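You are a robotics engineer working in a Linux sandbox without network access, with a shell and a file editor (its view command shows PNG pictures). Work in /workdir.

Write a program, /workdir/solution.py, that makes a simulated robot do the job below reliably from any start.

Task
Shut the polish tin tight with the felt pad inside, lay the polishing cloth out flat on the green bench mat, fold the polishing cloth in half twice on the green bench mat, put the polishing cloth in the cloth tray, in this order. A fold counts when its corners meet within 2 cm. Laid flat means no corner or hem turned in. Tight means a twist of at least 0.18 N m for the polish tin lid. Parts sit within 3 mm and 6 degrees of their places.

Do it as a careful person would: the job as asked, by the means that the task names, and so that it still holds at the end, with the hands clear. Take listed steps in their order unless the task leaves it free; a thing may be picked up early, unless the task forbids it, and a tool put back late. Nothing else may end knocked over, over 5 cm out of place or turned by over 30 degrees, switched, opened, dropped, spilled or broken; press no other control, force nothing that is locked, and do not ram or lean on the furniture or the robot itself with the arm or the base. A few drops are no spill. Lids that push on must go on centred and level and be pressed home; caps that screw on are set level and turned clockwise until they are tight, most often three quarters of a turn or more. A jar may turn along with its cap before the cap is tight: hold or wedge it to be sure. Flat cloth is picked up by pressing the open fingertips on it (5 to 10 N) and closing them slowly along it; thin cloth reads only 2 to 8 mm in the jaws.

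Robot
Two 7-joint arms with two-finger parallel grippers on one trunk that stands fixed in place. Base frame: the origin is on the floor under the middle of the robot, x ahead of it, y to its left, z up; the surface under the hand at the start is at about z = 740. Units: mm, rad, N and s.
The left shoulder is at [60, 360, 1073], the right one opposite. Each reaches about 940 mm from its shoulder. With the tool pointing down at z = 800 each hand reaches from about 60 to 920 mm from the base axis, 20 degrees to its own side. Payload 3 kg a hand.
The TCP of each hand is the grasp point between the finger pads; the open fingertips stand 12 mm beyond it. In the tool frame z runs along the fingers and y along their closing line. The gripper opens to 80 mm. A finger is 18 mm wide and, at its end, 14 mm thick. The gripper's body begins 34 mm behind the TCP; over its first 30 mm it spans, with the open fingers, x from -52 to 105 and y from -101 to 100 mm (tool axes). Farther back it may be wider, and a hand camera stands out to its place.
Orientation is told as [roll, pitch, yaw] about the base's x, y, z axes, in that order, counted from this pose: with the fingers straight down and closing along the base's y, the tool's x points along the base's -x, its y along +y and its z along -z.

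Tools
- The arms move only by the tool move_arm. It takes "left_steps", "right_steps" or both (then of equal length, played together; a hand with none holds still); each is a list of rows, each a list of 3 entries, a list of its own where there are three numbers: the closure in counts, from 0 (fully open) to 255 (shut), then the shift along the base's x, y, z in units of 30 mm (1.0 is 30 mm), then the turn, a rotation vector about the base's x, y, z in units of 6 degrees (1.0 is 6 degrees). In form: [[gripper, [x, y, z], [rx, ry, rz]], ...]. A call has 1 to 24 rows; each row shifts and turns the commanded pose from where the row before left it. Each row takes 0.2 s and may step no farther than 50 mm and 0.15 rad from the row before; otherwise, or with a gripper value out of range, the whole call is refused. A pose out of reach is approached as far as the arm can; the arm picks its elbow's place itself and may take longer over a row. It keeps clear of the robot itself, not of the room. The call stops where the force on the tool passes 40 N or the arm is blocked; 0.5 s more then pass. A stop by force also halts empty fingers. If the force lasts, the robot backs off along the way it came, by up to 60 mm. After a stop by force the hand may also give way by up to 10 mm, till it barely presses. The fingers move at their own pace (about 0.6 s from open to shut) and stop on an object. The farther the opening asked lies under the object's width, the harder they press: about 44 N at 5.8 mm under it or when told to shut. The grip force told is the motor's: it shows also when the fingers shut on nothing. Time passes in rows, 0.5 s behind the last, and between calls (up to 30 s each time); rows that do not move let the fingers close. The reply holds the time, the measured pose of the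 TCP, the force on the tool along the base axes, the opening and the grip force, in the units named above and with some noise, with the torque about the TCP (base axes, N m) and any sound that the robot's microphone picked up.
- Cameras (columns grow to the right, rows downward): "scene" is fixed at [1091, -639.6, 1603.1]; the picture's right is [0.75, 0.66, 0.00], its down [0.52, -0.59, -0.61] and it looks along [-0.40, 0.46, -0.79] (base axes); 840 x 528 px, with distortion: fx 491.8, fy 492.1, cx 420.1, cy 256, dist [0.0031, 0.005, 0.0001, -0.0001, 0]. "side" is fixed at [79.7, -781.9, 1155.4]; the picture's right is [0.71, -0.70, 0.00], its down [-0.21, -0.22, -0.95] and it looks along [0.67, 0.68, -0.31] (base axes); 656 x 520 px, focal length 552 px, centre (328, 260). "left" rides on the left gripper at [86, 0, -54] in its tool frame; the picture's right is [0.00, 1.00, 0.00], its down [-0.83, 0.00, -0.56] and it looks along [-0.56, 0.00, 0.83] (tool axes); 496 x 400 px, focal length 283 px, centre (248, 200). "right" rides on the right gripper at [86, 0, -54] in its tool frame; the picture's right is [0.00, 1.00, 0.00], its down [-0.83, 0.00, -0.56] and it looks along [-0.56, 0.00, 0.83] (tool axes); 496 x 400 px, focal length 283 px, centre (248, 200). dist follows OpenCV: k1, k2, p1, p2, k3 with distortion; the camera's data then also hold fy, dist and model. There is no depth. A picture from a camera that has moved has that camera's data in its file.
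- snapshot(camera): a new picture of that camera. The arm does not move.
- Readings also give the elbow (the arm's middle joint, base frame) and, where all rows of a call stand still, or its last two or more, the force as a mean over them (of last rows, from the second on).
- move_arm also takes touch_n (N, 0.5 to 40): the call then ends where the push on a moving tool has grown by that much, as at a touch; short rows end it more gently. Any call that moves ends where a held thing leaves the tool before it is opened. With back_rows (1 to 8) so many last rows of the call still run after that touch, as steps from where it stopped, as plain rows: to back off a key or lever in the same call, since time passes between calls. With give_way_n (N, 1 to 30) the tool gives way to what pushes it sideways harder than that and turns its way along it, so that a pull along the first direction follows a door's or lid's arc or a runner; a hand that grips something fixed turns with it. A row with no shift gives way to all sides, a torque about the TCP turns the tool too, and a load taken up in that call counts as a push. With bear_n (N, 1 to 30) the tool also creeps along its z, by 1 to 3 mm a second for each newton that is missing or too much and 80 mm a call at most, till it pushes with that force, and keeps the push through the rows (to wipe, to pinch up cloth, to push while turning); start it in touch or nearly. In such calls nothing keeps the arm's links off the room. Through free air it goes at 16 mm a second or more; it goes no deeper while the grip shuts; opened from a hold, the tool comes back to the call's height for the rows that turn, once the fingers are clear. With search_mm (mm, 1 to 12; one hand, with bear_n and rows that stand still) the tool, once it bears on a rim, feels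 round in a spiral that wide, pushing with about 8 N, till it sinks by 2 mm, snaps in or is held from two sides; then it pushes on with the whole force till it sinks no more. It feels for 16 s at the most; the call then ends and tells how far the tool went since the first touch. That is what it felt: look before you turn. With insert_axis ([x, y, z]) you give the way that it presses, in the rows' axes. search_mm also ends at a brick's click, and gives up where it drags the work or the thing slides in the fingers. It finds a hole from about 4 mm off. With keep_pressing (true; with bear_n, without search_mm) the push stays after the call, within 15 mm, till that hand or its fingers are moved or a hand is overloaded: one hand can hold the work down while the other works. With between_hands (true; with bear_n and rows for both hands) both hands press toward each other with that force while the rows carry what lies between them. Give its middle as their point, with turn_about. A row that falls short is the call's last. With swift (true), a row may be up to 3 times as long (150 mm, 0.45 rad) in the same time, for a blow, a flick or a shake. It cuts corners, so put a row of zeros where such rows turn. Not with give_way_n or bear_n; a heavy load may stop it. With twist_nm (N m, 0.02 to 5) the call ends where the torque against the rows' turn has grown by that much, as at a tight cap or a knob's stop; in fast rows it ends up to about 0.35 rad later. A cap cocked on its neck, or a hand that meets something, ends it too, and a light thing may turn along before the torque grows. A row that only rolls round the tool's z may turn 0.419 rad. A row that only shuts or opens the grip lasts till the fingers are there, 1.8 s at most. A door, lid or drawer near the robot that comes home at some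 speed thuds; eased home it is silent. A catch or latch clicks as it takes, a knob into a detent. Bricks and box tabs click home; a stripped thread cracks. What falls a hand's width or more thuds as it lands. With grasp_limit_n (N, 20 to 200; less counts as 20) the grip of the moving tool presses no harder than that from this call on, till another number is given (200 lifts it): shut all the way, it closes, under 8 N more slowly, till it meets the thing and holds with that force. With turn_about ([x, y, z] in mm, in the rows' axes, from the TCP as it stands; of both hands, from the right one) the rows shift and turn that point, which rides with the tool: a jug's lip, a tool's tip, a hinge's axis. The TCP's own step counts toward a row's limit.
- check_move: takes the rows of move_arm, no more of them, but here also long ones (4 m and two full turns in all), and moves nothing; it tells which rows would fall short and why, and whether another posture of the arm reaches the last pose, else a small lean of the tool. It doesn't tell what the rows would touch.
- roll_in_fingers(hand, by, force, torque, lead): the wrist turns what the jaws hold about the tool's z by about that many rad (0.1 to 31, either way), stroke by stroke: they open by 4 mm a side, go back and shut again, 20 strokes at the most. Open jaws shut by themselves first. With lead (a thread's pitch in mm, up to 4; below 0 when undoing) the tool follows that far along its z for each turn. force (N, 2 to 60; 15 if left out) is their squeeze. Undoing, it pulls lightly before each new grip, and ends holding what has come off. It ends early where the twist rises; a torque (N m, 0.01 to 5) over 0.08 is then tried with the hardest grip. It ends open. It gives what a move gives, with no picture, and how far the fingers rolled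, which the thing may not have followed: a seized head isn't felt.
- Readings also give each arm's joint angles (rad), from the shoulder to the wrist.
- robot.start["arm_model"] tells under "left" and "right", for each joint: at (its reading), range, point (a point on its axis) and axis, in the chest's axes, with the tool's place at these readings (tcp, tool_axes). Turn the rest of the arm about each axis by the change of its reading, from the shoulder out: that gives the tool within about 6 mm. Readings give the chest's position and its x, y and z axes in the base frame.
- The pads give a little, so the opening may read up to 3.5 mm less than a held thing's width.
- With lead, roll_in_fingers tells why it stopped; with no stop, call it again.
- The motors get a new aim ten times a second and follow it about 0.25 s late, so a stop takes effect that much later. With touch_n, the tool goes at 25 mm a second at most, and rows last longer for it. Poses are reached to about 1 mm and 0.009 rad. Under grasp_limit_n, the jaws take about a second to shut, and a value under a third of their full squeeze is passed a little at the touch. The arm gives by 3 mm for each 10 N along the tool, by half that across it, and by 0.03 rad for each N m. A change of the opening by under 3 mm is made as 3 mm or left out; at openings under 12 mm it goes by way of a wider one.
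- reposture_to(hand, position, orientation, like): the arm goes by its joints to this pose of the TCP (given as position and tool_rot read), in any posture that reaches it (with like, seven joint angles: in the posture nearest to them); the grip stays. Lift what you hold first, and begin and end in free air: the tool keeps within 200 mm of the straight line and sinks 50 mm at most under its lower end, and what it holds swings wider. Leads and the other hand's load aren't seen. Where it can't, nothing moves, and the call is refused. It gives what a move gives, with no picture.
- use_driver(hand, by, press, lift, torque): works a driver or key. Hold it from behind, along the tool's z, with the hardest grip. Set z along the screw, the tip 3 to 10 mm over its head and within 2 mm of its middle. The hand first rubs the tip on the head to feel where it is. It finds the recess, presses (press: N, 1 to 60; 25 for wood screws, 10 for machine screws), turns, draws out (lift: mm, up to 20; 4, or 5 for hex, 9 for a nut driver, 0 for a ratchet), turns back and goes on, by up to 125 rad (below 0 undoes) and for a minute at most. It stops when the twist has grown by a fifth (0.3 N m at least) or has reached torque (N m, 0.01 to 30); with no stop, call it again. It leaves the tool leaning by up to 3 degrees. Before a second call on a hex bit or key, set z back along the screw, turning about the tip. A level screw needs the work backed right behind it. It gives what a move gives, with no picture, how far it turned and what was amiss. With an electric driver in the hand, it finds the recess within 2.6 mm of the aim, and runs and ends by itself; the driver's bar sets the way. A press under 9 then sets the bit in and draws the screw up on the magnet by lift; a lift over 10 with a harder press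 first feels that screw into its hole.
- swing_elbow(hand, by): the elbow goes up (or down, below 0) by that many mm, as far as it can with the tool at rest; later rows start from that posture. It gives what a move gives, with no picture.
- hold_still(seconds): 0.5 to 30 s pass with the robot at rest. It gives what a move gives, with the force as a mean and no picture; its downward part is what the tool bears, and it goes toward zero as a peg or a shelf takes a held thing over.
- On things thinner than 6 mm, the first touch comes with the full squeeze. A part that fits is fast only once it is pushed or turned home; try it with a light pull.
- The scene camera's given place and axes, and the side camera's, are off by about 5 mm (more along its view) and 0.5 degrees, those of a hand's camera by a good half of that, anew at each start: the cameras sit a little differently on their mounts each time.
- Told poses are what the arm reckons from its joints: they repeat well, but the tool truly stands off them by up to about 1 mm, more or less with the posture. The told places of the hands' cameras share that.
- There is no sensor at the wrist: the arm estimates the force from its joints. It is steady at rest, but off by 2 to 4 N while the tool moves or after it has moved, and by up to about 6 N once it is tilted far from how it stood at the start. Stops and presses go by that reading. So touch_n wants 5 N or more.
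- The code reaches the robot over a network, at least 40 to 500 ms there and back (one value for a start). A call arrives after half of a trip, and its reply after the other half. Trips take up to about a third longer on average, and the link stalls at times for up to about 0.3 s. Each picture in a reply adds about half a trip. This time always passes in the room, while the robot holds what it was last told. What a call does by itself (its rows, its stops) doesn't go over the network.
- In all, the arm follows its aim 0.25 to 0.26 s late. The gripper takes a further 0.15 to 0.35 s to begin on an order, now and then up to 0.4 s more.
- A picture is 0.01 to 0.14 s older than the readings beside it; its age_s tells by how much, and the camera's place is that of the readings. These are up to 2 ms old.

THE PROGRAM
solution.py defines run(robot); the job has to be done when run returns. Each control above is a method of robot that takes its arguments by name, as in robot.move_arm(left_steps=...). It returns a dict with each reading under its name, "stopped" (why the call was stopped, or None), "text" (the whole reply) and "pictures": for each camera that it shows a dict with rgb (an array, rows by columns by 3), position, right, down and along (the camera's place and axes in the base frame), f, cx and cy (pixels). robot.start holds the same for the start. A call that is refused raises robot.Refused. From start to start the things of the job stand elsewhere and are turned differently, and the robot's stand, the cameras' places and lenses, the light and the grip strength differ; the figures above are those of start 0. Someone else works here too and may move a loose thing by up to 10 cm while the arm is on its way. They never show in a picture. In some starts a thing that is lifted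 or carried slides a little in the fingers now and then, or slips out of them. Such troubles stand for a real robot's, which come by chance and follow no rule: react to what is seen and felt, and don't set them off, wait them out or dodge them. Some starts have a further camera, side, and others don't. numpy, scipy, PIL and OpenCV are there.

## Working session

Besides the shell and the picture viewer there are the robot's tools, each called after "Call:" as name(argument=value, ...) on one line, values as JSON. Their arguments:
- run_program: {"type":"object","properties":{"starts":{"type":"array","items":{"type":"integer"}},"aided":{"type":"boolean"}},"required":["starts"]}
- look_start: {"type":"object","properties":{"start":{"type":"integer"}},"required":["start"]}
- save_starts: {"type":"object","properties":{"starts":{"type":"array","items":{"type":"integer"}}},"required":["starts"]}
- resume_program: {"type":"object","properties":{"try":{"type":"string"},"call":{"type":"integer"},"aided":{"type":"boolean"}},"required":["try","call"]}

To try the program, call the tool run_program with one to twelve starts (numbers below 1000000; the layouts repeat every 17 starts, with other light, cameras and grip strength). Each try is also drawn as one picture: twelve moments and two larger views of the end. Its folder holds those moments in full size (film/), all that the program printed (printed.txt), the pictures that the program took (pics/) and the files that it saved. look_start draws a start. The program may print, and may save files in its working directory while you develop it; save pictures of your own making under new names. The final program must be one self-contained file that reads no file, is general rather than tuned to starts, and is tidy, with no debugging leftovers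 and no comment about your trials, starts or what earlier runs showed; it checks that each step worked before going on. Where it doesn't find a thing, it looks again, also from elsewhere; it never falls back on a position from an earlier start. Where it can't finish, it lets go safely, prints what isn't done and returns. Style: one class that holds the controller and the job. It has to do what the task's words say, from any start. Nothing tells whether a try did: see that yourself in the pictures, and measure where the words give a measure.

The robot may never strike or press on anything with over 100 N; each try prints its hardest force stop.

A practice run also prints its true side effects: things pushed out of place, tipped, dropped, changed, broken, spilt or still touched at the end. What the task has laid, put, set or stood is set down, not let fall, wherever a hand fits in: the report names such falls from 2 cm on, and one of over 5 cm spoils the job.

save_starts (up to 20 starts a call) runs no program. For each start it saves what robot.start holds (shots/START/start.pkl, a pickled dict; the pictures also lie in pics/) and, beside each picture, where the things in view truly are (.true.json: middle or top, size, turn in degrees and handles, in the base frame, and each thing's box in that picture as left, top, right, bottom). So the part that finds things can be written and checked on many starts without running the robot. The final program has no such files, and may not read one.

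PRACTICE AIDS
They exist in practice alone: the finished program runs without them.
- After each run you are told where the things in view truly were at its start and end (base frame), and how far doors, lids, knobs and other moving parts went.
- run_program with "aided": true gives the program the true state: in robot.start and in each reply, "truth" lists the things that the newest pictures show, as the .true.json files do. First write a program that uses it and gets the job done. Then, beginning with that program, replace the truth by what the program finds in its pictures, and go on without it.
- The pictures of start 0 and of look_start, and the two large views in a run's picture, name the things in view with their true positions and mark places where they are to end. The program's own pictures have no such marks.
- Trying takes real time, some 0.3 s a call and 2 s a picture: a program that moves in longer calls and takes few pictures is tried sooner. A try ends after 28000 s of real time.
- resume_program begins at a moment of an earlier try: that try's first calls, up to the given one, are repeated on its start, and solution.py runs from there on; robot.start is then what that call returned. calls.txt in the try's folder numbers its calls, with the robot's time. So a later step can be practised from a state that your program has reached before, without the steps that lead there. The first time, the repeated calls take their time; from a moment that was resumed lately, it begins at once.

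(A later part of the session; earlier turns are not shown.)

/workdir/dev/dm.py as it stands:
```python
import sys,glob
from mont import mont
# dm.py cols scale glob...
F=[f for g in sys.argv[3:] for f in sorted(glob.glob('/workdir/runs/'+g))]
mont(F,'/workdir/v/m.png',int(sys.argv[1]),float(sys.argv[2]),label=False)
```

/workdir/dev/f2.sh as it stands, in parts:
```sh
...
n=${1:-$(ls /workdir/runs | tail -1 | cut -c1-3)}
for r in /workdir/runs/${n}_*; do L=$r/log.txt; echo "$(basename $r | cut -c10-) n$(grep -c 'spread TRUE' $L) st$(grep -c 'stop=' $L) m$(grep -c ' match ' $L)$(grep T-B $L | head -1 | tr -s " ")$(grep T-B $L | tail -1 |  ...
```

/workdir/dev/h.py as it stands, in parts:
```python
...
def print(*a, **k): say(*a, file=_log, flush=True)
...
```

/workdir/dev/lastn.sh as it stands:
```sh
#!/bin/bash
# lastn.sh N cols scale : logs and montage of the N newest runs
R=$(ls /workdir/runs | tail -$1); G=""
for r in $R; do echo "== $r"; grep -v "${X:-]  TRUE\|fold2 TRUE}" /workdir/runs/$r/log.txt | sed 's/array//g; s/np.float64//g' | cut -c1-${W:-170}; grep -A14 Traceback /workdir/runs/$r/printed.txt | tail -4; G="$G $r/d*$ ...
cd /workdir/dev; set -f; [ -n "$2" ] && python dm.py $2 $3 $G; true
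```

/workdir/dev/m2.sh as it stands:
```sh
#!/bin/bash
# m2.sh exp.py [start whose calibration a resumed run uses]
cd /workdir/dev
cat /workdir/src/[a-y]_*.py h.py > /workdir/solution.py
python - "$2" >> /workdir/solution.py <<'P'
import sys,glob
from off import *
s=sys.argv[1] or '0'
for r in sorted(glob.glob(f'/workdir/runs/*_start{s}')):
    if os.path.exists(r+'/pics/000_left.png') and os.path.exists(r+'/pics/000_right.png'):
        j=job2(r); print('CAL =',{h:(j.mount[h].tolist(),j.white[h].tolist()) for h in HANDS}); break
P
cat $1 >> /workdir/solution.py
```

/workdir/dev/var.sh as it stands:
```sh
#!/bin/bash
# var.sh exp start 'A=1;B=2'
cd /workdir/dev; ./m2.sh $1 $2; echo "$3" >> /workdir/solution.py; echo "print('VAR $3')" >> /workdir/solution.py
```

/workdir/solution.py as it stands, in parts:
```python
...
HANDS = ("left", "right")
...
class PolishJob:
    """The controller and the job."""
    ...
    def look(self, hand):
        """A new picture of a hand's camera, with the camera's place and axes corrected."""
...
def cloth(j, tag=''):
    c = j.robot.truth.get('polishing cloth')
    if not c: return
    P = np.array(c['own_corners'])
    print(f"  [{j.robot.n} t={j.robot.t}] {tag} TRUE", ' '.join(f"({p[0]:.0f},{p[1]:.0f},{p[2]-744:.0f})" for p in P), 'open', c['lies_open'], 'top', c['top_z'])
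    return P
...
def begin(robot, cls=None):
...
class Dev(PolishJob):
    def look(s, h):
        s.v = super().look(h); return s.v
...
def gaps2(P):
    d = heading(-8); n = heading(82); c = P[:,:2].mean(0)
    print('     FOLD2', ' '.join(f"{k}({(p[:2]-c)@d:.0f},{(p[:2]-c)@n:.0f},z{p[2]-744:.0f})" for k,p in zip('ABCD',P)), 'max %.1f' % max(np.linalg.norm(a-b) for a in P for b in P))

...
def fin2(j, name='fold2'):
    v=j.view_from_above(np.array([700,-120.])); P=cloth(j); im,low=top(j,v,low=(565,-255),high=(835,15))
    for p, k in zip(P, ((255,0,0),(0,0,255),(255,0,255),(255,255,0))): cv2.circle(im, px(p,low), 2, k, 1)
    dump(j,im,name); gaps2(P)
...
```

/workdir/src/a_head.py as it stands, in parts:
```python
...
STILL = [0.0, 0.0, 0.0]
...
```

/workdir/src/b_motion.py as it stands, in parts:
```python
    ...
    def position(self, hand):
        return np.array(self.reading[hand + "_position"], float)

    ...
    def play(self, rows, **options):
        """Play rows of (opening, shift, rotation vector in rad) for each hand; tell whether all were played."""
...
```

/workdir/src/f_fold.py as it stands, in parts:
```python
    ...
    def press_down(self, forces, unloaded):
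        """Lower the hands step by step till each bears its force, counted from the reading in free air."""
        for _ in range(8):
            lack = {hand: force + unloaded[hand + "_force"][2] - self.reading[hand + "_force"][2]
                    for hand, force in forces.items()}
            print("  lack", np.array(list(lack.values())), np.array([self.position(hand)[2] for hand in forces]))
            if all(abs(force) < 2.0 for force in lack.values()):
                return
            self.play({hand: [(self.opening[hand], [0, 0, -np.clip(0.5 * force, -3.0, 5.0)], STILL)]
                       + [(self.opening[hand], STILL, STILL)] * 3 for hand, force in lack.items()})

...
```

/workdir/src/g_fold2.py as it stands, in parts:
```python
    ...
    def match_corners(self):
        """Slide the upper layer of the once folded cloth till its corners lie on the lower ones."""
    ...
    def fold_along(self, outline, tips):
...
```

```bash
cd /workdir; for r in runs/08[4-9]_* runs/09[0-9]_*; do L=$r/log.txt; [ -f $L ] && grep -q FOLD2 $L && echo "$(basename $r | sed 's/_start/_/') $(grep -h VAR $L | cut -c5-80 | sed 's/OFF.*//') w$(grep "pinched" $L | tail -1 | sed 's/[^0-9. ]//g' | tr -s ' ') $(grep FOLD2 $L | head -1| cut -c12- | sed 's/,z[-0-9]*//g')"; done | cut -c1-150
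```

```text
085_22 INSET=12.0;LEAD=(4,4);WR=68.;WL=60.;FORCE=8. w A(-4,5) B(0,-5) C(3,-4) D(1,4) max 12.0
086_22 INSET=12.0;LEAD=(4,4);WR=68.;WL=60.;FORCE=15. w A(-3,1) B(-0,-6) C(1,1) D(2,4) max 10.3
087_22 INSET=12.0;LEAD=(4,4);WR=48.;WL=48.;FORCE=15. w A(-9,2) B(1,-4) C(6,-1) D(2,3) max 15.2
088_25 INSET=12.0;LEAD=(5,5);WR=48.;FORCE=15. w 6.4 7.6 A(-13,4) B(4,-5) C(9,-4) D(0,4) max 22.9
088_26 INSET=12.0;LEAD=(5,5);WR=48.;FORCE=15. w 6.4 7.5 A(-12,3) B(2,-5) C(7,-2) D(2,4) max 19.9
088_27 INSET=12.0;LEAD=(5,5);WR=48.;FORCE=15. w 6.5 8.0 A(-12,3) B(6,-5) C(8,-2) D(-3,4) max 20.6
088_28 INSET=12.0;LEAD=(5,5);WR=48.;FORCE=15. w 3.5 2.2 A(-9,0) B(2,-3) C(6,-1) D(1,3) max 14.6
088_29 INSET=12.0;LEAD=(5,5);WR=48.;FORCE=15. w 3.9 2.2 A(-8,3) B(2,-4) C(5,-2) D(1,3) max 14.8
088_30 INSET=12.0;LEAD=(5,5);WR=48.;FORCE=15. w 4.6 1.6 A(4,3) B(-7,-8) C(-10,2) D(13,4) max 23.0
089_31 INSET=12.0;LEAD=(6,6);WR=48.;FORCE=15.; w 2.4 A(47,25) B(-5,-23) C(-25,9) D(-17,-11) max 73.4
089_32 INSET=12.0;LEAD=(6,6);WR=48.;FORCE=15.; w 6.7 A(-3,6) B(13,-5) C(-0,-1) D(-9,-1) max 22.2
089_33 INSET=12.0;LEAD=(6,6);WR=48.;FORCE=15.; w 1.8 A(23,8) B(-9,-4) C(-21,-3) D(7,-1) max 45.4
089_34 INSET=12.0;LEAD=(6,6);WR=48.;FORCE=15.; w 7.4 A(29,18) B(-0,-16) C(-2,18) D(-27,-20) max 67.2
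089_35 INSET=12.0;LEAD=(6,6);WR=48.;FORCE=15.; w 1.7 A(-2,10) B(34,4) C(-25,-5) D(-7,-9) max 59.0
089_36 INSET=12.0;LEAD=(6,6);WR=48.;FORCE=15.; w 1.4 A(44,17) B(-8,-12) C(-21,14) D(-14,-19) max 69.5
090_22 INSET=12.0;LEAD=(4,4);WR=48.;FORCE=15.;SLIDE=30. w 3.6 3.4 A(-2,4) B(-2,-4) C(4,-5) D(1,5) max 11.6
091_22 INSET=15.0;LEAD=(0,0);WR=54.;FORCE=13.;SLIDE=15. w 4.3 6.0 A(-5,9) B(-6,-15) C(5,-1) D(7,7) max 25.6
092_37 INSET=12.0;LEAD=(6,6);WR=48.;FORCE=2.5; w 3.0 7.0 A(10,8) B(-15,-9) C(-6,-5) D(11,6) max 30.2
092_38 INSET=12.0;LEAD=(6,6);WR=48.;FORCE=2.5; w 4.1 2.3 A(-2,4) B(-4,-7) C(4,-1) D(2,4) max 12.6
092_39 INSET=12.0;LEAD=(6,6);WR=48.;FORCE=2.5; w 3.1 9.6 A(7,11) B(2,-4) C(-7,-7) D(-3,0) max 22.8
092_40 INSET=12.0;LEAD=(6,6);WR=48.;FORCE=2.5; w 2.4 4.6 A(0,12) B(-3,-16) C(-9,-3) D(11,7) max 28.2
092_41 INSET=12.0;LEAD=(6,6);WR=48.;FORCE=2.5; w 3.8 2.4 A(-1,6) B(-7,-13) C(4,-1) D(4,8) max 23.1
092_42 INSET=12.0;LEAD=(6,6);WR=48.;FORCE=2.5; w 6.9 9.2 A(-4,5) B(-4,-8) C(-0,-2) D(8,5) max 17.3
093_37 INSET=12.0;LEAD=(6,6);WR=48.;FORCE=0;BEAR=15.;W1=58.;SLIDE=22. w 2.7 1.9 A(24,11) B(-16,-9) C(-11,-5) D(3,2) max 45.6
094_37 INSET=12.0;LEAD=(6,6);WR=48.;FORCE=4;BEAR=12.;W1=58.;SLIDE=22. w 2.7 5.7 A(13,5) B(-15,-7) C(-7,-2) D(9,4) max 30.2
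095_37 INSET=12.0;LEAD=(9,6);WR=56.;FORCE=4;BEAR=12.;W1=58.;SLIDE=22. w 3.2 10.0 A(13,4) B(-10,-12) C(-7,3) D(5,5) max 28.2
096_37 INSET=12.0;LEAD=(4,1.5);WR=48.;FORCE=14.;W1=58.;SLIDE=22. w 4.3 1.9 A(-5,5) B(-2,-7) C(10,-3) D(-3,4) max 16.5
097_37 INSET=12.0;LEAD=(4,-2);WR=48.;FORCE=14.;W1=58.;SLIDE=22. w 4.9 2.2 A(-4,4) B(-2,-8) C(10,-2) D(-4,6) max 15.4
098_43 INSET=12.0;LEAD=(4,0);WR=48.;FORCE=14.; w 3.4 6.7 A(-14,1) B(3,-5) C(14,-2) D(-3,6) max 27.9
098_44 INSET=12.0;LEAD=(4,0);WR=48.;FORCE=14.; w 4.8 2.1 A(-6,6) B(-6,-10) C(5,-2) D(6,5) max 19.2
098_45 INSET=12.0;LEAD=(4,0);WR=48.;FORCE=14.; w 3.0 2.2 A(-1,7) B(-6,-12) C(6,-2) D(1,8) max 21.5
098_46 INSET=12.0;LEAD=(4,0);WR=48.;FORCE=14.; w 3.8 9.2 A(-8,2) B(-1,-3) C(6,-3) D(2,5) max 15.1
098_47 INSET=12.0;LEAD=(4,0);WR=48.;FORCE=14.; w 3.8 3.8 A(-3,4) B(-2,-10) C(2,-0) D(4,5) max 16.2
098_48 INSET=12.0;LEAD=(4,0);WR=48.;FORCE=14.; w 3.8 2.3 A(-1,7) B(-7,-14) C(-1,-1) D(9,8) max 26.9
```

```bash
cd /workdir; sed -n 158,172p runs/113_start52/calls.txt | tr '\n' ';'; diff <(sed -n '/def pinch/,/def lay_over/p;/def fold_along/,/return/p' runs/088_start25/solution.py | head -70) <(cat src/f_fold.py src/g_fold2.py | sed -n '/def pinch/,/def put_back/p;/def fold_along/,/return/p') | grep '^<' | cut -c1-170
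cat > dev/e71.py <<'P'
def hand(j,name,h):
    im=j.look(h)['rgb'].clip(0,255).astype(np.uint8)[...,::-1]; cv2.imwrite(f'd{j.robot.n:03d}_{name}{h[0]}.png', cv2.resize(im[150:350,148:348],None,fx=1.35,fy=1.35,interpolation=cv2.INTER_CUBIC))
def both(j,name):
    for h in HANDS: hand(j,name,h)
class D(Dev):
    def press_down(s,*a):
        super().press_down(*a); both(s,'press'); cloth(s,'press')
    def pinch(s,*a):
        ok=super().pinch(*a); both(s,'pinch'); cloth(s,'pinch'); return ok
    def lay_over(s,*a):
        both(s,'hang'); ok=super().lay_over(*a); both(s,'laid'); gaps2(cloth(s)); return ok
    def folded_corners(s,w): return PolishJob.folded_corners(s,w)
def run(robot):
    j = begin(robot, D); j.mat=np.array([[552,-267],[979,168.]])
    j.fold_along(*j.match_corners()); fin2(j)
P
dev/var.sh e71.py 52 'X=0'
```

```text
158 287.2 s move_arm;159 289.3 s move_arm;160 290.2 s move_arm;161 292.4 s move_arm;162 292.5 s snapshot;163 295.5 s move_arm;164 295.6 s snapshot;165 295.6 s snapshot;166 297.9 s move_arm;167 297.9 s snapshot;168 302.8 s move_arm;169 304.1 s move_arm;170 305.9 s move_arm;171 307.3 s move_arm;172 308.6 s move_arm;<     def pinch(self, grips, opening, force):
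<         """Press the open fingertips on the cloth and close them along it; grips maps a hand to (spot, axes)."""
<             for z in (790.0, 763.5):
<                 self.move({hand: [(at(spot, z), axes, opening)] for hand, (spot, axes) in grips.items()})
<             self.play({hand: [(opening, STILL, STILL)] * 8 + [(0.0, STILL, STILL)] for hand in grips},
<                       bear_n=force, insert_axis=[0, 0, -1], grasp_limit_n=200)
<             self.play({hand: [(0.0, [0, 0, 0.2 * force], STILL)] * 2 + [(0.0, STILL, STILL)] * 4 for hand in grips})
<             opening, force = opening + 6.0, force + 2.0
<     def lay_over(self, crease, angle, way, half, *leans):
<         self.pinch({"left": (hem, hover["left"][1]), "right": (back, tool_axes(angle))}, WR, FORCE)
<         self.carry([self.pair(middle, z, angle, half + TENSION, 24.0, trail) for z, trail in ((810.0, 0.0), (945.0, 15.0))], step=20.0)
<         spine = self.mat[0] + [130.0, 60.0]
<         self.lay_over(spine, 172.0, heading(262.0), half + TENSION, 24.0, 18.0)
<         return spine
<     def pinch(s, grips, *a):
<         ok = super().pinch(grips, *a); print('  pinch', ok, [(h, s.width(h)) for h in grips]); return ok
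<     def lay_over(s, crease, angle, *a):
```

Call:
resume_program(try="113_start52", call=160, aided=true)

```text
start 52: the program ran to its end; ended at 339 s after 36 calls; force stops 2, the hardest at 40 N; side effects: none; picture: runs/114_start52/film.png
truly, at the start (base frame, mm): polish tin middle [687.0, 235.0, 760.0], turned -112.0 degrees; felt pad middle [807.0, 321.0, 746.0], turned -122.0 degrees; polish tin lid middle [805.0, 237.0, 746.0], turned -76.0 degrees; polishing cloth middle [765.0, -29.0, 759.0], its own corners [[660.0, 30.0, 745.0], [696.0, -147.0, 745.0], [853.0, -96.0, 745.0], [822.0, 88.0, 745.0]], 33% lying open; green bench mat top [765.0, -50.0, 744.0], turned -90.0 degrees; cloth tray top [765.0, -415.0, 744.0], turned -90.0 degrees; cloth tray middle [765.0, -415.0, 755.0], turned -90.0 degrees
truly, at the end (base frame, mm): polish tin middle [695.0, 234.0, 760.0], turned -122.0 degrees; felt pad middle [697.0, 233.0, 773.0], turned -133.0 degrees; polish tin lid middle [695.0, 234.0, 776.0], turned -94.0 degrees; polishing cloth middle [691.0, -120.0, 750.0], its own corners [[618.0, -26.0, 750.0], [614.0, -40.0, 745.0], [628.0, -35.0, 746.0], [621.0, -27.0, 748.0]], 26% lying open; green bench mat top [765.0, -50.0, 744.0], turned -90.0 degrees; cloth tray top [765.0, -415.0, 744.0], turned -90.0 degrees; cloth tray middle [765.0, -415.0, 755.0], turned -90.0 degrees
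```

```bash
cd /workdir; X='lack\|]  TRUE' dev/lastn.sh 1 5 1
```

```text
== 114_start52
VAR X=0
  match aside -3.25 short {'left': 0.0, 'right': (-0.6617189510097319)}
  MID edge-tips -0.5576205108561303 -4.191052031062385
  edges [ -9.1  12.8 -10.6  16.2]
  [13] stop=stopped in row 2 (left hand): the force on the tool passed i ('l', [642.8, -15.7, 760.3], [-3.4, 0.9, 5.3], 48.2) ('r', [784.1, -71.8, 758.8], [0.8, -0.4, 3.2
  [16] stop=stopped in row 2 (left hand): the force on the tool passed i ('l', [643.5, -16.8, 760.5], [-7.2, 3.8, 11.0], 48.2) ('r', [785.1, -71.6, 758.6], [-2.0, -2.7, 8
  [20 t=316.8] press TRUE (696,142,3) (584,-182,2) (589,-181,1) (700,140,1) open 0.52 top 765.0
  pinched [4.0, 2.0]
  pinch True [('left', 4.0), ('right', 2.0)]
  [24 t=321.2] pinch TRUE (688,130,3) (591,-162,3) (591,-161,1) (691,128,1) open 0.45 top 797.0
  [28] HANG A(0,23,z37) B(7,-2,z38) C(11,0,z34) D(-2,13,z33)
     FOLD2 A(-3,6,z6) B(-5,-9,z1) C(8,-2,z2) D(0,5,z4) max 15.4
     FOLD2 A(-3,6,z6) B(-5,-9,z1) C(8,-2,z2) D(0,5,z4) max 15.4
```

View /workdir/v/m.png

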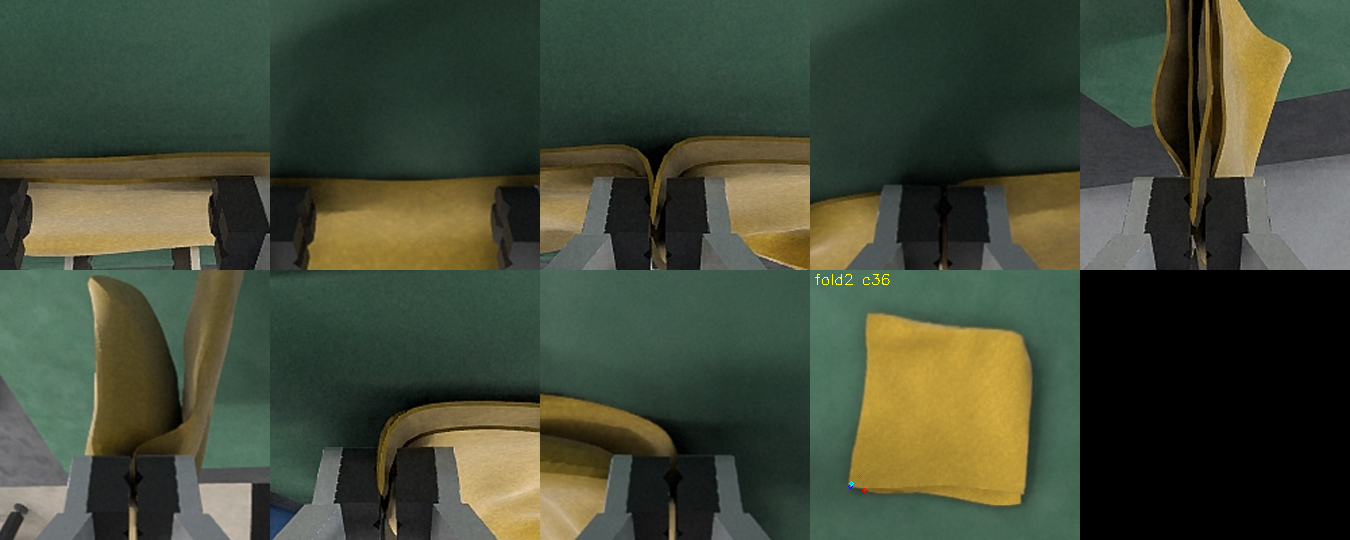

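```bash
cd /workdir; grep "lack\|stop=" runs/114_start52/log.txt | cut -c1-250; for r in runs/113_*; do echo $r; sed -n '/MID/,/pinched/p' $r/log.txt | grep "lack\|stop=\|pinched" | sed 's/stop=stopped.*/STOP/; s/lack//' | tr -s ' ' | tr '\n' ' '; echo; done
```

```text
  lack [13.8 13.5] [761.4 761.1]
  lack [9.4 8.6] [760.4 758.7]
  lack [7.6 1.6] [760.3 758.6]
  [13] stop=stopped in row 2 (left hand): the force on the tool passed i ('l', [642.8, -15.7, 760.3], [-3.4, 0.9, 5.3], 48.2) ('r', [784.1, -71.8, 758.8], [0.8, -0.4, 3.2], 48.2) stops so far: 1, the hardest at 40 N
  lack [ 8.9 13.1] [760.3 758.8]
  lack [6.3 3.3] [760.4 758.5]
  lack [8.1 2.2] [760.4 758.4]
  [16] stop=stopped in row 2 (left hand): the force on the tool passed i ('l', [643.5, -16.8, 760.5], [-7.2, 3.8, 11.0], 48.2) ('r', [785.1, -71.6, 758.6], [-2.0, -2.7, 8.0], 48.2) stops so far: 2, the hardest at 40 N
  lack [3.2 8.3] [760.5 758.6]
  lack [-0.5  4.5] [760.4 758.6]
runs/113_start49
 [12.4 15.1] [761. 761.1]  [ 9.9 10.1] [760.5 758.3]  [-18.7 3.4] [760.4 758.2]  [8.3 0.3] [760.6 758.1]  [161] STOP  [3.6 9.4] [760.4 758.3]  [8. 3.2] [760.5 758.2]  [-8.8 1.4] [760.4 758.2]  [6.7 0.2] [760.6 758.2]  pinched [4.4, 2.4] 
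runs/113_start50
 [12.3 13.6] [761.1 760.4]  [11.9 10.3] [760.9 758.2]  [6.6 2.9] [760.7 758. ]  [150] STOP  [11.4 11.6] [760.8 758.3]  [9.2 2.9] [760.7 757.8]  [152] STOP  [3.5 7.8] [760.6 757.9]  [10.1 4.6] [760.7 757.9]  [-20.6 1. ] [760.4 757.8]  pinched [4.1, 7.2] 
runs/113_start51
 [12.9 12.2] [761.6 761.4]  [11.5 9.1] [761.3 758.5]  [155] STOP  [11.8 9.7] [761.3 758.5]  [-7.1 4.4] [761. 758.4]  [12.1 -1.6] [761.3 758.3]  [7.3 0.8] [761.1 758.3]  [159] STOP  [10.6 10.3] [761.2 758.6]  [-8.1 2.3] [760.8 758.3]  pinched [3.1, 6.8] 
runs/113_start52
 [14.6 12.2] [761.1 760.6]  [-3.3 7.9] [760.3 758.7]  [9.8 0.7] [760.5 758.6]  [-2.9 2.9] [760.3 758.6]  [-4.6 -1. ] [760.3 758.5]  [1.4 1.1] [760.3 758.6]  pinched [2.3, 6.3] 
runs/113_start53
 [13.6 13.9] [761.3 760. ]  [11.3 10.9] [760.9 758.3]  [203] STOP  [11. 12.2] [761. 758.3]  [7.8 4.2] [760.9 758. ]  [205] STOP  [3.6 8.5] [760.7 757.9]  [6.7 4.2] [760.7 757.8]  [-12.2 2.3] [760.6 757.8]  [11.3 -0.5] [760.9 757.7]  [210] STOP  pinched [2.6, 8.1] 
runs/113_start54
 [13.3 13.3] [761.5 760.9]  [6. 9.5] [761. 757.9]  [-16.8 2.8] [760.6 757.7]  [5.4 1.4] [760.8 757.7]  [7.5 2.1] [760.8 757.7]  [194] STOP  [9.1 9.8] [761.1 757.9]  [-2.2 2.8] [761.1 757.7]  [11.2 -0.5] [761.3 757.6]  [198] STOP  pinched [2.3, 2.3] 
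```

```bash
cd /workdir; cat > dev/e72.py <<'P'
class D(Dev):
    def press_down(s,forces,un):
        for k in range(9):
            s.play({h:[(s.opening[h],[0,0,-1.5],STILL)]+[(s.opening[h],STILL,STILL)]*4 for h in HANDS})
            print(k, *[f"{h[0]} z{s.position(h)[2]:.1f} F{np.array(s.reading[h+'_force'])-un[h+'_force']} M{np.array(s.reading[h+'_moment'])*10} rot{np.degrees(s.reading[h+'_tool_rot'])[:2]}" for h in HANDS])
            if k==4: print(s.reading['text'])
        raise SystemExit
    def folded_corners(s,w): return PolishJob.folded_corners(s,w)
def run(robot):
    j = begin(robot, D); j.mat=np.array([[552,-267],[979,168.]])
    try: j.fold_along(*j.match_corners())
    except SystemExit: pass
P
dev/var.sh e72.py 52 'X=0'
```

```text
(no output)
```

Call:
resume_program(try="113_start52", call=160, aided=true)

```text
start 52: the program ran to its end; ended at 320 s after 19 calls; force stops 1, the hardest at 40 N; side effects: polish cloth is still touched; picture: runs/115_start52/film.png
truly, at the start (base frame, mm): polish tin middle [687.0, 235.0, 760.0], turned -112.0 degrees; felt pad middle [807.0, 321.0, 746.0], turned -122.0 degrees; polish tin lid middle [805.0, 237.0, 746.0], turned -76.0 degrees; polishing cloth middle [765.0, -29.0, 759.0], its own corners [[660.0, 30.0, 745.0], [696.0, -147.0, 745.0], [853.0, -96.0, 745.0], [822.0, 88.0, 745.0]], 33% lying open; green bench mat top [765.0, -50.0, 744.0], turned -90.0 degrees; cloth tray top [765.0, -415.0, 744.0], turned -90.0 degrees; cloth tray middle [765.0, -415.0, 755.0], turned -90.0 degrees
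truly, at the end (base frame, mm): polish tin middle [695.0, 234.0, 760.0], turned -122.0 degrees; polish tin lid middle [695.0, 234.0, 776.0], turned -94.0 degrees; polishing cloth middle [715.0, -48.0, 746.0], its own corners [[696.0, 142.0, 747.0], [584.0, -182.0, 746.0], [589.0, -181.0, 745.0], [700.0, 140.0, 745.0]], 52% lying open; green bench mat top [765.0, -50.0, 744.0], turned -90.0 degrees; cloth tray top [765.0, -415.0, 744.0], turned -90.0 degrees; cloth tray middle [765.0, -415.0, 755.0], turned -90.0 degrees
```

```bash
cd /workdir; W=230 X='lack\|]  TRUE\|joint\|elbow\|chest' dev/lastn.sh 1
```

```text
== 115_start52
VAR X=0
  match aside -3.25 short {'left': 0.0, 'right': (-0.6617189510097319)}
  MID edge-tips -0.5576205108561303 -4.148044066129291
  edges [ -9.1  12.5 -10.6  16. ]
0 l z760.5 F[-0.5 -0.9  1.2] M[1.6 2.8 0.3] rot[  0.  -24.2] r z759.6 F[0.1 0.  1.6] M[ 0.8  1.  -1.2] rot[0. 0.]
1 l z760.4 F[-1.2 -0.8  3.1] M[2.7 2.4 0. ] rot[  0.  -24.2] r z759.0 F[ 0.2 -1.   2.7] M[ 1.6  2.1 -0.8] rot[0.1 0. ]
2 l z760.3 F[-1.6 -0.4  4.6] M[2.7 2.4 0.2] rot[  0.  -24.2] r z758.9 F[-0.1 -1.3  4.1] M[ 1.6  2.3 -0.9] rot[0. 0.]
3 l z760.4 F[ 0.2 -1.1  5. ] M[1.1 0.3 0.2] rot[  0.  -24.3] r z758.8 F[-0.4 -1.3  5.1] M[ 1.   2.1 -1. ] rot[0. 0.]
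4 l z760.1 F[-13.8   7.   22.2] M[3.3 5.1 0.2] rot[  0.  -24.3] r z758.7 F[-2.9 -2.7  9.6] M[ 1.3  3.6 -1.1] rot[0.1 0. ]
time: 313.6
left_position: [641.9, -14.5, 760.1]
left_tool_rot: [0.0, -0.424, -0.393]
left_force: [-12.9, 8.3, 23.3]
left_mean force: [-2.84, 2.49, 11.1]
left_moment: [0.33, 0.51, 0.02]
left_grip_width: 48.2
left_finger_force: 0.0
right_position: [782.9, -72.8, 758.7]
right_tool_rot: [0.002, 0.0, 2.749]
right_force: [-2.6, -2.9, 11.6]
right_mean force: [-2.27, -2.68, 11.03]
right_moment: [0.13, 0.36, -0.11]
right_grip_width: 48.5
right_finger_force: 0.1
5 l z760.4 F[ 1.2 -1.7  4.5] M[0.7 0.6 0.7] rot[  0.  -24.3] r z758.7 F[-3.3 -2.4 11.2] M[ 0.7  3.  -0.8] rot[0.1 0. ]
  [17] stop=stopped in row 5 (left hand): the force on the tool passed i ('l', [642.2, -15.2, 760.4], [-4.5, 2.2, 7.6], 48.2) ('r', [783.1, -72.8, 758.9], [1.4, -1.1, 5.1], 48.2) stops so far: 1, the hardest at 40 N
6 l z760.4 F[-5.4  0.9  6.5] M[1.3 2.1 2.4] rot[  0.1 -24.3] r z758.9 F[ 1.1 -0.9  3.1] M[ 0.6  0.4 -2.1] rot[ 0.1 -0.1]
7 l z760.4 F[-1.8  0.3  4.2] M[0.8 1.2 0.4] rot[  0.  -24.4] r z758.8 F[-0.3 -1.3  4.9] M[ 0.5  0.3 -2. ] rot[0. 0.]
8 l z760.4 F[-2.2  0.8  7.1] M[0.6 1.1 0.2] rot[  0.1 -24.5] r z758.7 F[-2.1 -2.   8. ] M[ 0.5  0.9 -1.7] rot[0. 0.]
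```

```bash
cd /workdir; python - <<'P'
p='src/f_fold.py'; s=open(p).read()
s=s.replace('''        for _ in range(8):
            lack = {hand: force + unloaded[hand + "_force"][2] - self.reading[hand + "_force"][2]
''','''        for _ in range(6):
            lack = {hand: force + unloaded[hand + "_mean force"][2] - self.reading.get(hand + "_mean force", STILL)[2]
''').replace("if all(abs(force) < 2.0 for","if all(abs(force) < 1.5 for").replace("-np.clip(0.5 * force, -3.0, 5.0)","-np.clip(0.6 * force, -3.0, 6.0)").replace('''STILL, STILL)] * 3 for hand, force in lack''','''STILL, STILL)] * 4 for hand, force in lack''')
open(p,'w').write(s)
P
cat > dev/e73.py <<'P'
def hand(j,name,h):
    im=j.look(h)['rgb'].clip(0,255).astype(np.uint8)[...,::-1]; cv2.imwrite(f'd{j.robot.n:03d}_{name}{h[0]}.png', cv2.resize(im[150:350,148:348],None,fx=1.35,fy=1.35,interpolation=cv2.INTER_CUBIC))
class D(Dev):
    def pinch(s,grips,*a):
        P=np.array(s.robot.truth['polishing cloth']['own_corners']); ok=PolishJob.pinch(s,grips,*a)
        hand(s,'pinch','left'); Q=np.array(s.robot.truth['polishing cloth']['own_corners']); print('PULL',np.linalg.norm((P-Q)[:,:2],axis=1)); return ok
    def folded_corners(s,w): return PolishJob.folded_corners(s,w)
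def run(robot):
    j = begin(robot, D); j.mat=np.array([[552,-267],[979,168.]])
    j.fold_along(*j.match_corners()); fin2(j)
P
cat > dev/r2.sh <<'P'
#!/bin/bash
# r2.sh N : one line for each of the N newest runs
for r in $(ls -d /workdir/runs/* | tail -$1); do L=$r/log.txt; echo "$(basename $r | sed 's/_start/_/') $(grep VAR $L | cut -c5-) st$(sed -n '/MID/,$p' $L | grep -c 'stop=') l$(sed -n '/MID/,$p' $L | grep -c lack) e$(grep ' edges' $L | tail -1 | tr -d '[]' | awk '{printf "%.0f,%.0f",$3,$5}') w$(grep "pinched" $L | tail -1 | sed 's/[^0-9. ]//g' | tr -s ' ') $(grep PULL $L | tail -1 | cut -c5- | tr -s ' ') $(grep FOLD2 $L | cut -c12- | sed 's/,z[-0-9]*//g' | tr '\n' '|')"; grep -A14 Traceback $r/printed.txt | tail -2; done
P
chmod +x dev/r2.sh; dev/var.sh e73.py 52 'LFORCE=11;LEAD=(5,1)'
```

```text
(no output)
```

Call:
resume_program(try="113_start52", call=160, aided=true)

```text
start 52: the program ran to its end; ended at 329 s after 23 calls; force stops 0; side effects: none; picture: runs/116_start52/film.png
truly, at the start (base frame, mm): polish tin middle [687.0, 235.0, 760.0], turned -112.0 degrees; felt pad middle [807.0, 321.0, 746.0], turned -122.0 degrees; polish tin lid middle [805.0, 237.0, 746.0], turned -76.0 degrees; polishing cloth middle [765.0, -29.0, 759.0], its own corners [[660.0, 30.0, 745.0], [696.0, -147.0, 745.0], [853.0, -96.0, 745.0], [822.0, 88.0, 745.0]], 33% lying open; green bench mat top [765.0, -50.0, 744.0], turned -90.0 degrees; cloth tray top [765.0, -415.0, 744.0], turned -90.0 degrees; cloth tray middle [765.0, -415.0, 755.0], turned -90.0 degrees
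truly, at the end (base frame, mm): polish tin middle [695.0, 234.0, 760.0], turned -122.0 degrees; polish tin lid middle [695.0, 234.0, 776.0], turned -94.0 degrees; polishing cloth middle [691.0, -118.0, 749.0], its own corners [[620.0, -23.0, 750.0], [614.0, -37.0, 745.0], [623.0, -32.0, 747.0], [624.0, -26.0, 748.0]], 27% lying open; green bench mat top [765.0, -50.0, 744.0], turned -90.0 degrees; cloth tray top [765.0, -415.0, 744.0], turned -90.0 degrees; cloth tray middle [765.0, -415.0, 755.0], turned -90.0 degrees
```

```bash
cd /workdir; dev/var.sh e73.py 52 'LFORCE=11;LEAD=(1,1)'
```

```text
(no output)
```

Call:
resume_program(try="113_start52", call=160, aided=true)

```text
start 52: the program ran to its end; ended at 337 s after 24 calls; force stops 1, the hardest at 40 N; side effects: none; picture: runs/117_start52/film.png
truly, at the start (base frame, mm): polish tin middle [687.0, 235.0, 760.0], turned -112.0 degrees; felt pad middle [807.0, 321.0, 746.0], turned -122.0 degrees; polish tin lid middle [805.0, 237.0, 746.0], turned -76.0 degrees; polishing cloth middle [765.0, -29.0, 759.0], its own corners [[660.0, 30.0, 745.0], [696.0, -147.0, 745.0], [853.0, -96.0, 745.0], [822.0, 88.0, 745.0]], 33% lying open; green bench mat top [765.0, -50.0, 744.0], turned -90.0 degrees; cloth tray top [765.0, -415.0, 744.0], turned -90.0 degrees; cloth tray middle [765.0, -415.0, 755.0], turned -90.0 degrees
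truly, at the end (base frame, mm): polish tin middle [695.0, 234.0, 760.0], turned -122.0 degrees; polish tin lid middle [695.0, 234.0, 776.0], turned -94.0 degrees; polishing cloth middle [694.0, -119.0, 749.0], its own corners [[621.0, -24.0, 750.0], [621.0, -34.0, 745.0], [629.0, -34.0, 747.0], [625.0, -26.0, 748.0]], 26% lying open; green bench mat top [765.0, -50.0, 744.0], turned -90.0 degrees; cloth tray top [765.0, -415.0, 744.0], turned -90.0 degrees; cloth tray middle [765.0, -415.0, 755.0], turned -90.0 degrees
```

```bash
cd /workdir; dev/var.sh e73.py 52 'LFORCE=11;LEAD=(3,1);WR=42'
```

```text
(no output)
```

Call:
resume_program(try="113_start52", call=160, aided=true)

```text
start 52: the program ran to its end; ended at 333 s after 23 calls; force stops 0; side effects: none; picture: runs/118_start52/film.png
truly, at the start (base frame, mm): polish tin middle [687.0, 235.0, 760.0], turned -112.0 degrees; felt pad middle [807.0, 321.0, 746.0], turned -122.0 degrees; polish tin lid middle [805.0, 237.0, 746.0], turned -76.0 degrees; polishing cloth middle [765.0, -29.0, 759.0], its own corners [[660.0, 30.0, 745.0], [696.0, -147.0, 745.0], [853.0, -96.0, 745.0], [822.0, 88.0, 745.0]], 33% lying open; green bench mat top [765.0, -50.0, 744.0], turned -90.0 degrees; cloth tray top [765.0, -415.0, 744.0], turned -90.0 degrees; cloth tray middle [765.0, -415.0, 755.0], turned -90.0 degrees
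truly, at the end (base frame, mm): polish tin middle [695.0, 234.0, 760.0], turned -122.0 degrees; polish tin lid middle [695.0, 234.0, 776.0], turned -94.0 degrees; polishing cloth middle [694.0, -118.0, 749.0], its own corners [[611.0, -26.0, 748.0], [618.0, -35.0, 745.0], [636.0, -30.0, 746.0], [623.0, -28.0, 747.0]], 27% lying open; green bench mat top [765.0, -50.0, 744.0], turned -90.0 degrees; cloth tray top [765.0, -415.0, 744.0], turned -90.0 degrees; cloth tray middle [765.0, -415.0, 755.0], turned -90.0 degrees
```

```bash
cd /workdir; dev/r2.sh 3; grep lack runs/116*/log.txt; X=. dev/lastn.sh 3 6 1 >/dev/null
```

```text
116_52 LFORCE=11;LEAD=(5,1) st0 l3 e13,16 w 3.6 2.3  [13. 20.9 18.1 15.3] A(-1,6) B(-5,-8) C(3,-2) D(3,4) max 16.0|
117_52 LFORCE=11;LEAD=(1,1) st1 l4 e12,16 w 4.0 2.3  [15.6 19. 18.1 17.8] A(-4,5) B(-2,-5) C(6,-4) D(1,4) max 13.2|
118_52 LFORCE=11;LEAD=(3,1);WR=42 st0 l3 e12,16 w 5.9 6.9  [13.5 18.2 16. 15.6] A(-11,2) B(-3,-6) C(14,2) D(1,2) max 25.4|
  lack [10.9 12.3] [761.7 760.8]
  lack [2.5 6.1] [760.5 758.7]
  lack [0.  0.6] [760.1 758.5]
```

View /workdir/v/m.png

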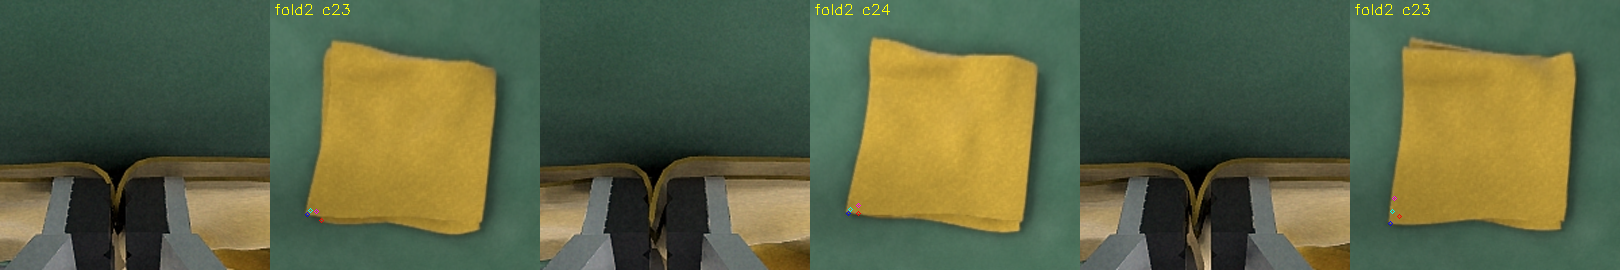

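```bash
cd /workdir; for n in 079 083 088 089 092 098; do r=$(ls -d runs/${n}_* | head -1); echo "$n $(grep -o 'SLIDE1=[0-9.]*' $r/solution.py | tail -1) $(grep -h 'self.lay_over(crease' $r/solution.py | head -1 | tr -s ' ') $(grep -c press_down $r/solution.py): $(for q in runs/${n}_*; do grep T-B $q/log.txt | head -1 | cut -c10- | tr -s ' '; done | tr '\n' '|')"; done
```

```text
079   self.lay_over(crease, 90.0 - SKEW, way, half + TENSION) 0: [-4. 12.4] [-4.4 10.2]|[-4. 12.4] [-2.4 10.8]|[-5.6 10.8] [-2.8 8.6]|[-4. 12.4] [-3.4 10.5]|[-2.4 10.8] [-4.7 11.1]|[-5. 8.9] [-4.7 7.9]|
083   self.lay_over(crease, 90.0 - SKEW, way, half + TENSION) 0: [-5. 12.1] [-3.7 8.3]|[-4.4 10.2] [-5. 8.9]|[-5. 12.1] [-3.1 9.5]|[-4.4 10.2] [-5.9 8.6]|[-3.1 9.5] [-4.4 7. ]|[-6.3 9.5] [-3.8 5.1]|
088   self.lay_over(crease, 90.0 - SKEW, way, half + TENSION) 0: [-4.3 13.3] [-4.4 10.2]|[-5. 12.1] [-5.3 9.8]|[-6.3 3.2] [24. 0.4]|[-5.6 14. ] [-5. 8.9]|[-5.3 9.8] [-2.5 7.6]|[-3.7 11.4] [-4. 9.2]|
089   self.lay_over(crease, 90.0 - SKEW, way, half + TENSION) 0: [45.5 31.6] [-4.5 30.1]|[-3.7 11.4] [-3.7 8.3]|[ 7.7 15.1] [-5.9 14.9]|[41. 32.3] [-7. 31.4]|[-3.1 12.7] [-4. 9.2]|[38.8 32.6] [-8.3 32. ]|
092 SLIDE1=35.  self.lay_over(crease, 90.0 - SKEW, way, half + TENSION, SLIDE1) 0: [-2.8 8.6] [-4.7 7.9]|[-4.7 4.8] [-5.6 7.6]|[-5. 8.9] [-6. 5.4]|[-4.7 7.9] [-6.6 7.3]|[-5. 8.9] [-10.7 7. ]|[-5. 8.9] [-5.9 8.6]|
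098 SLIDE1=35.  self.lay_over(crease, 90.0 - SKEW, way, half + TENSION, SLIDE1) 2: [0.4 8.5] [-6.3 9.5]|[16.9 12.8] [-7.2 12.4]|[15.3 14.4] [-6.2 15.9]|[-5.9 8.6] [-9.1 8.6]|[-2.8 8.6] [-4.4 7. ]|[-4. 9.2] [-4.4 7. ]|
```

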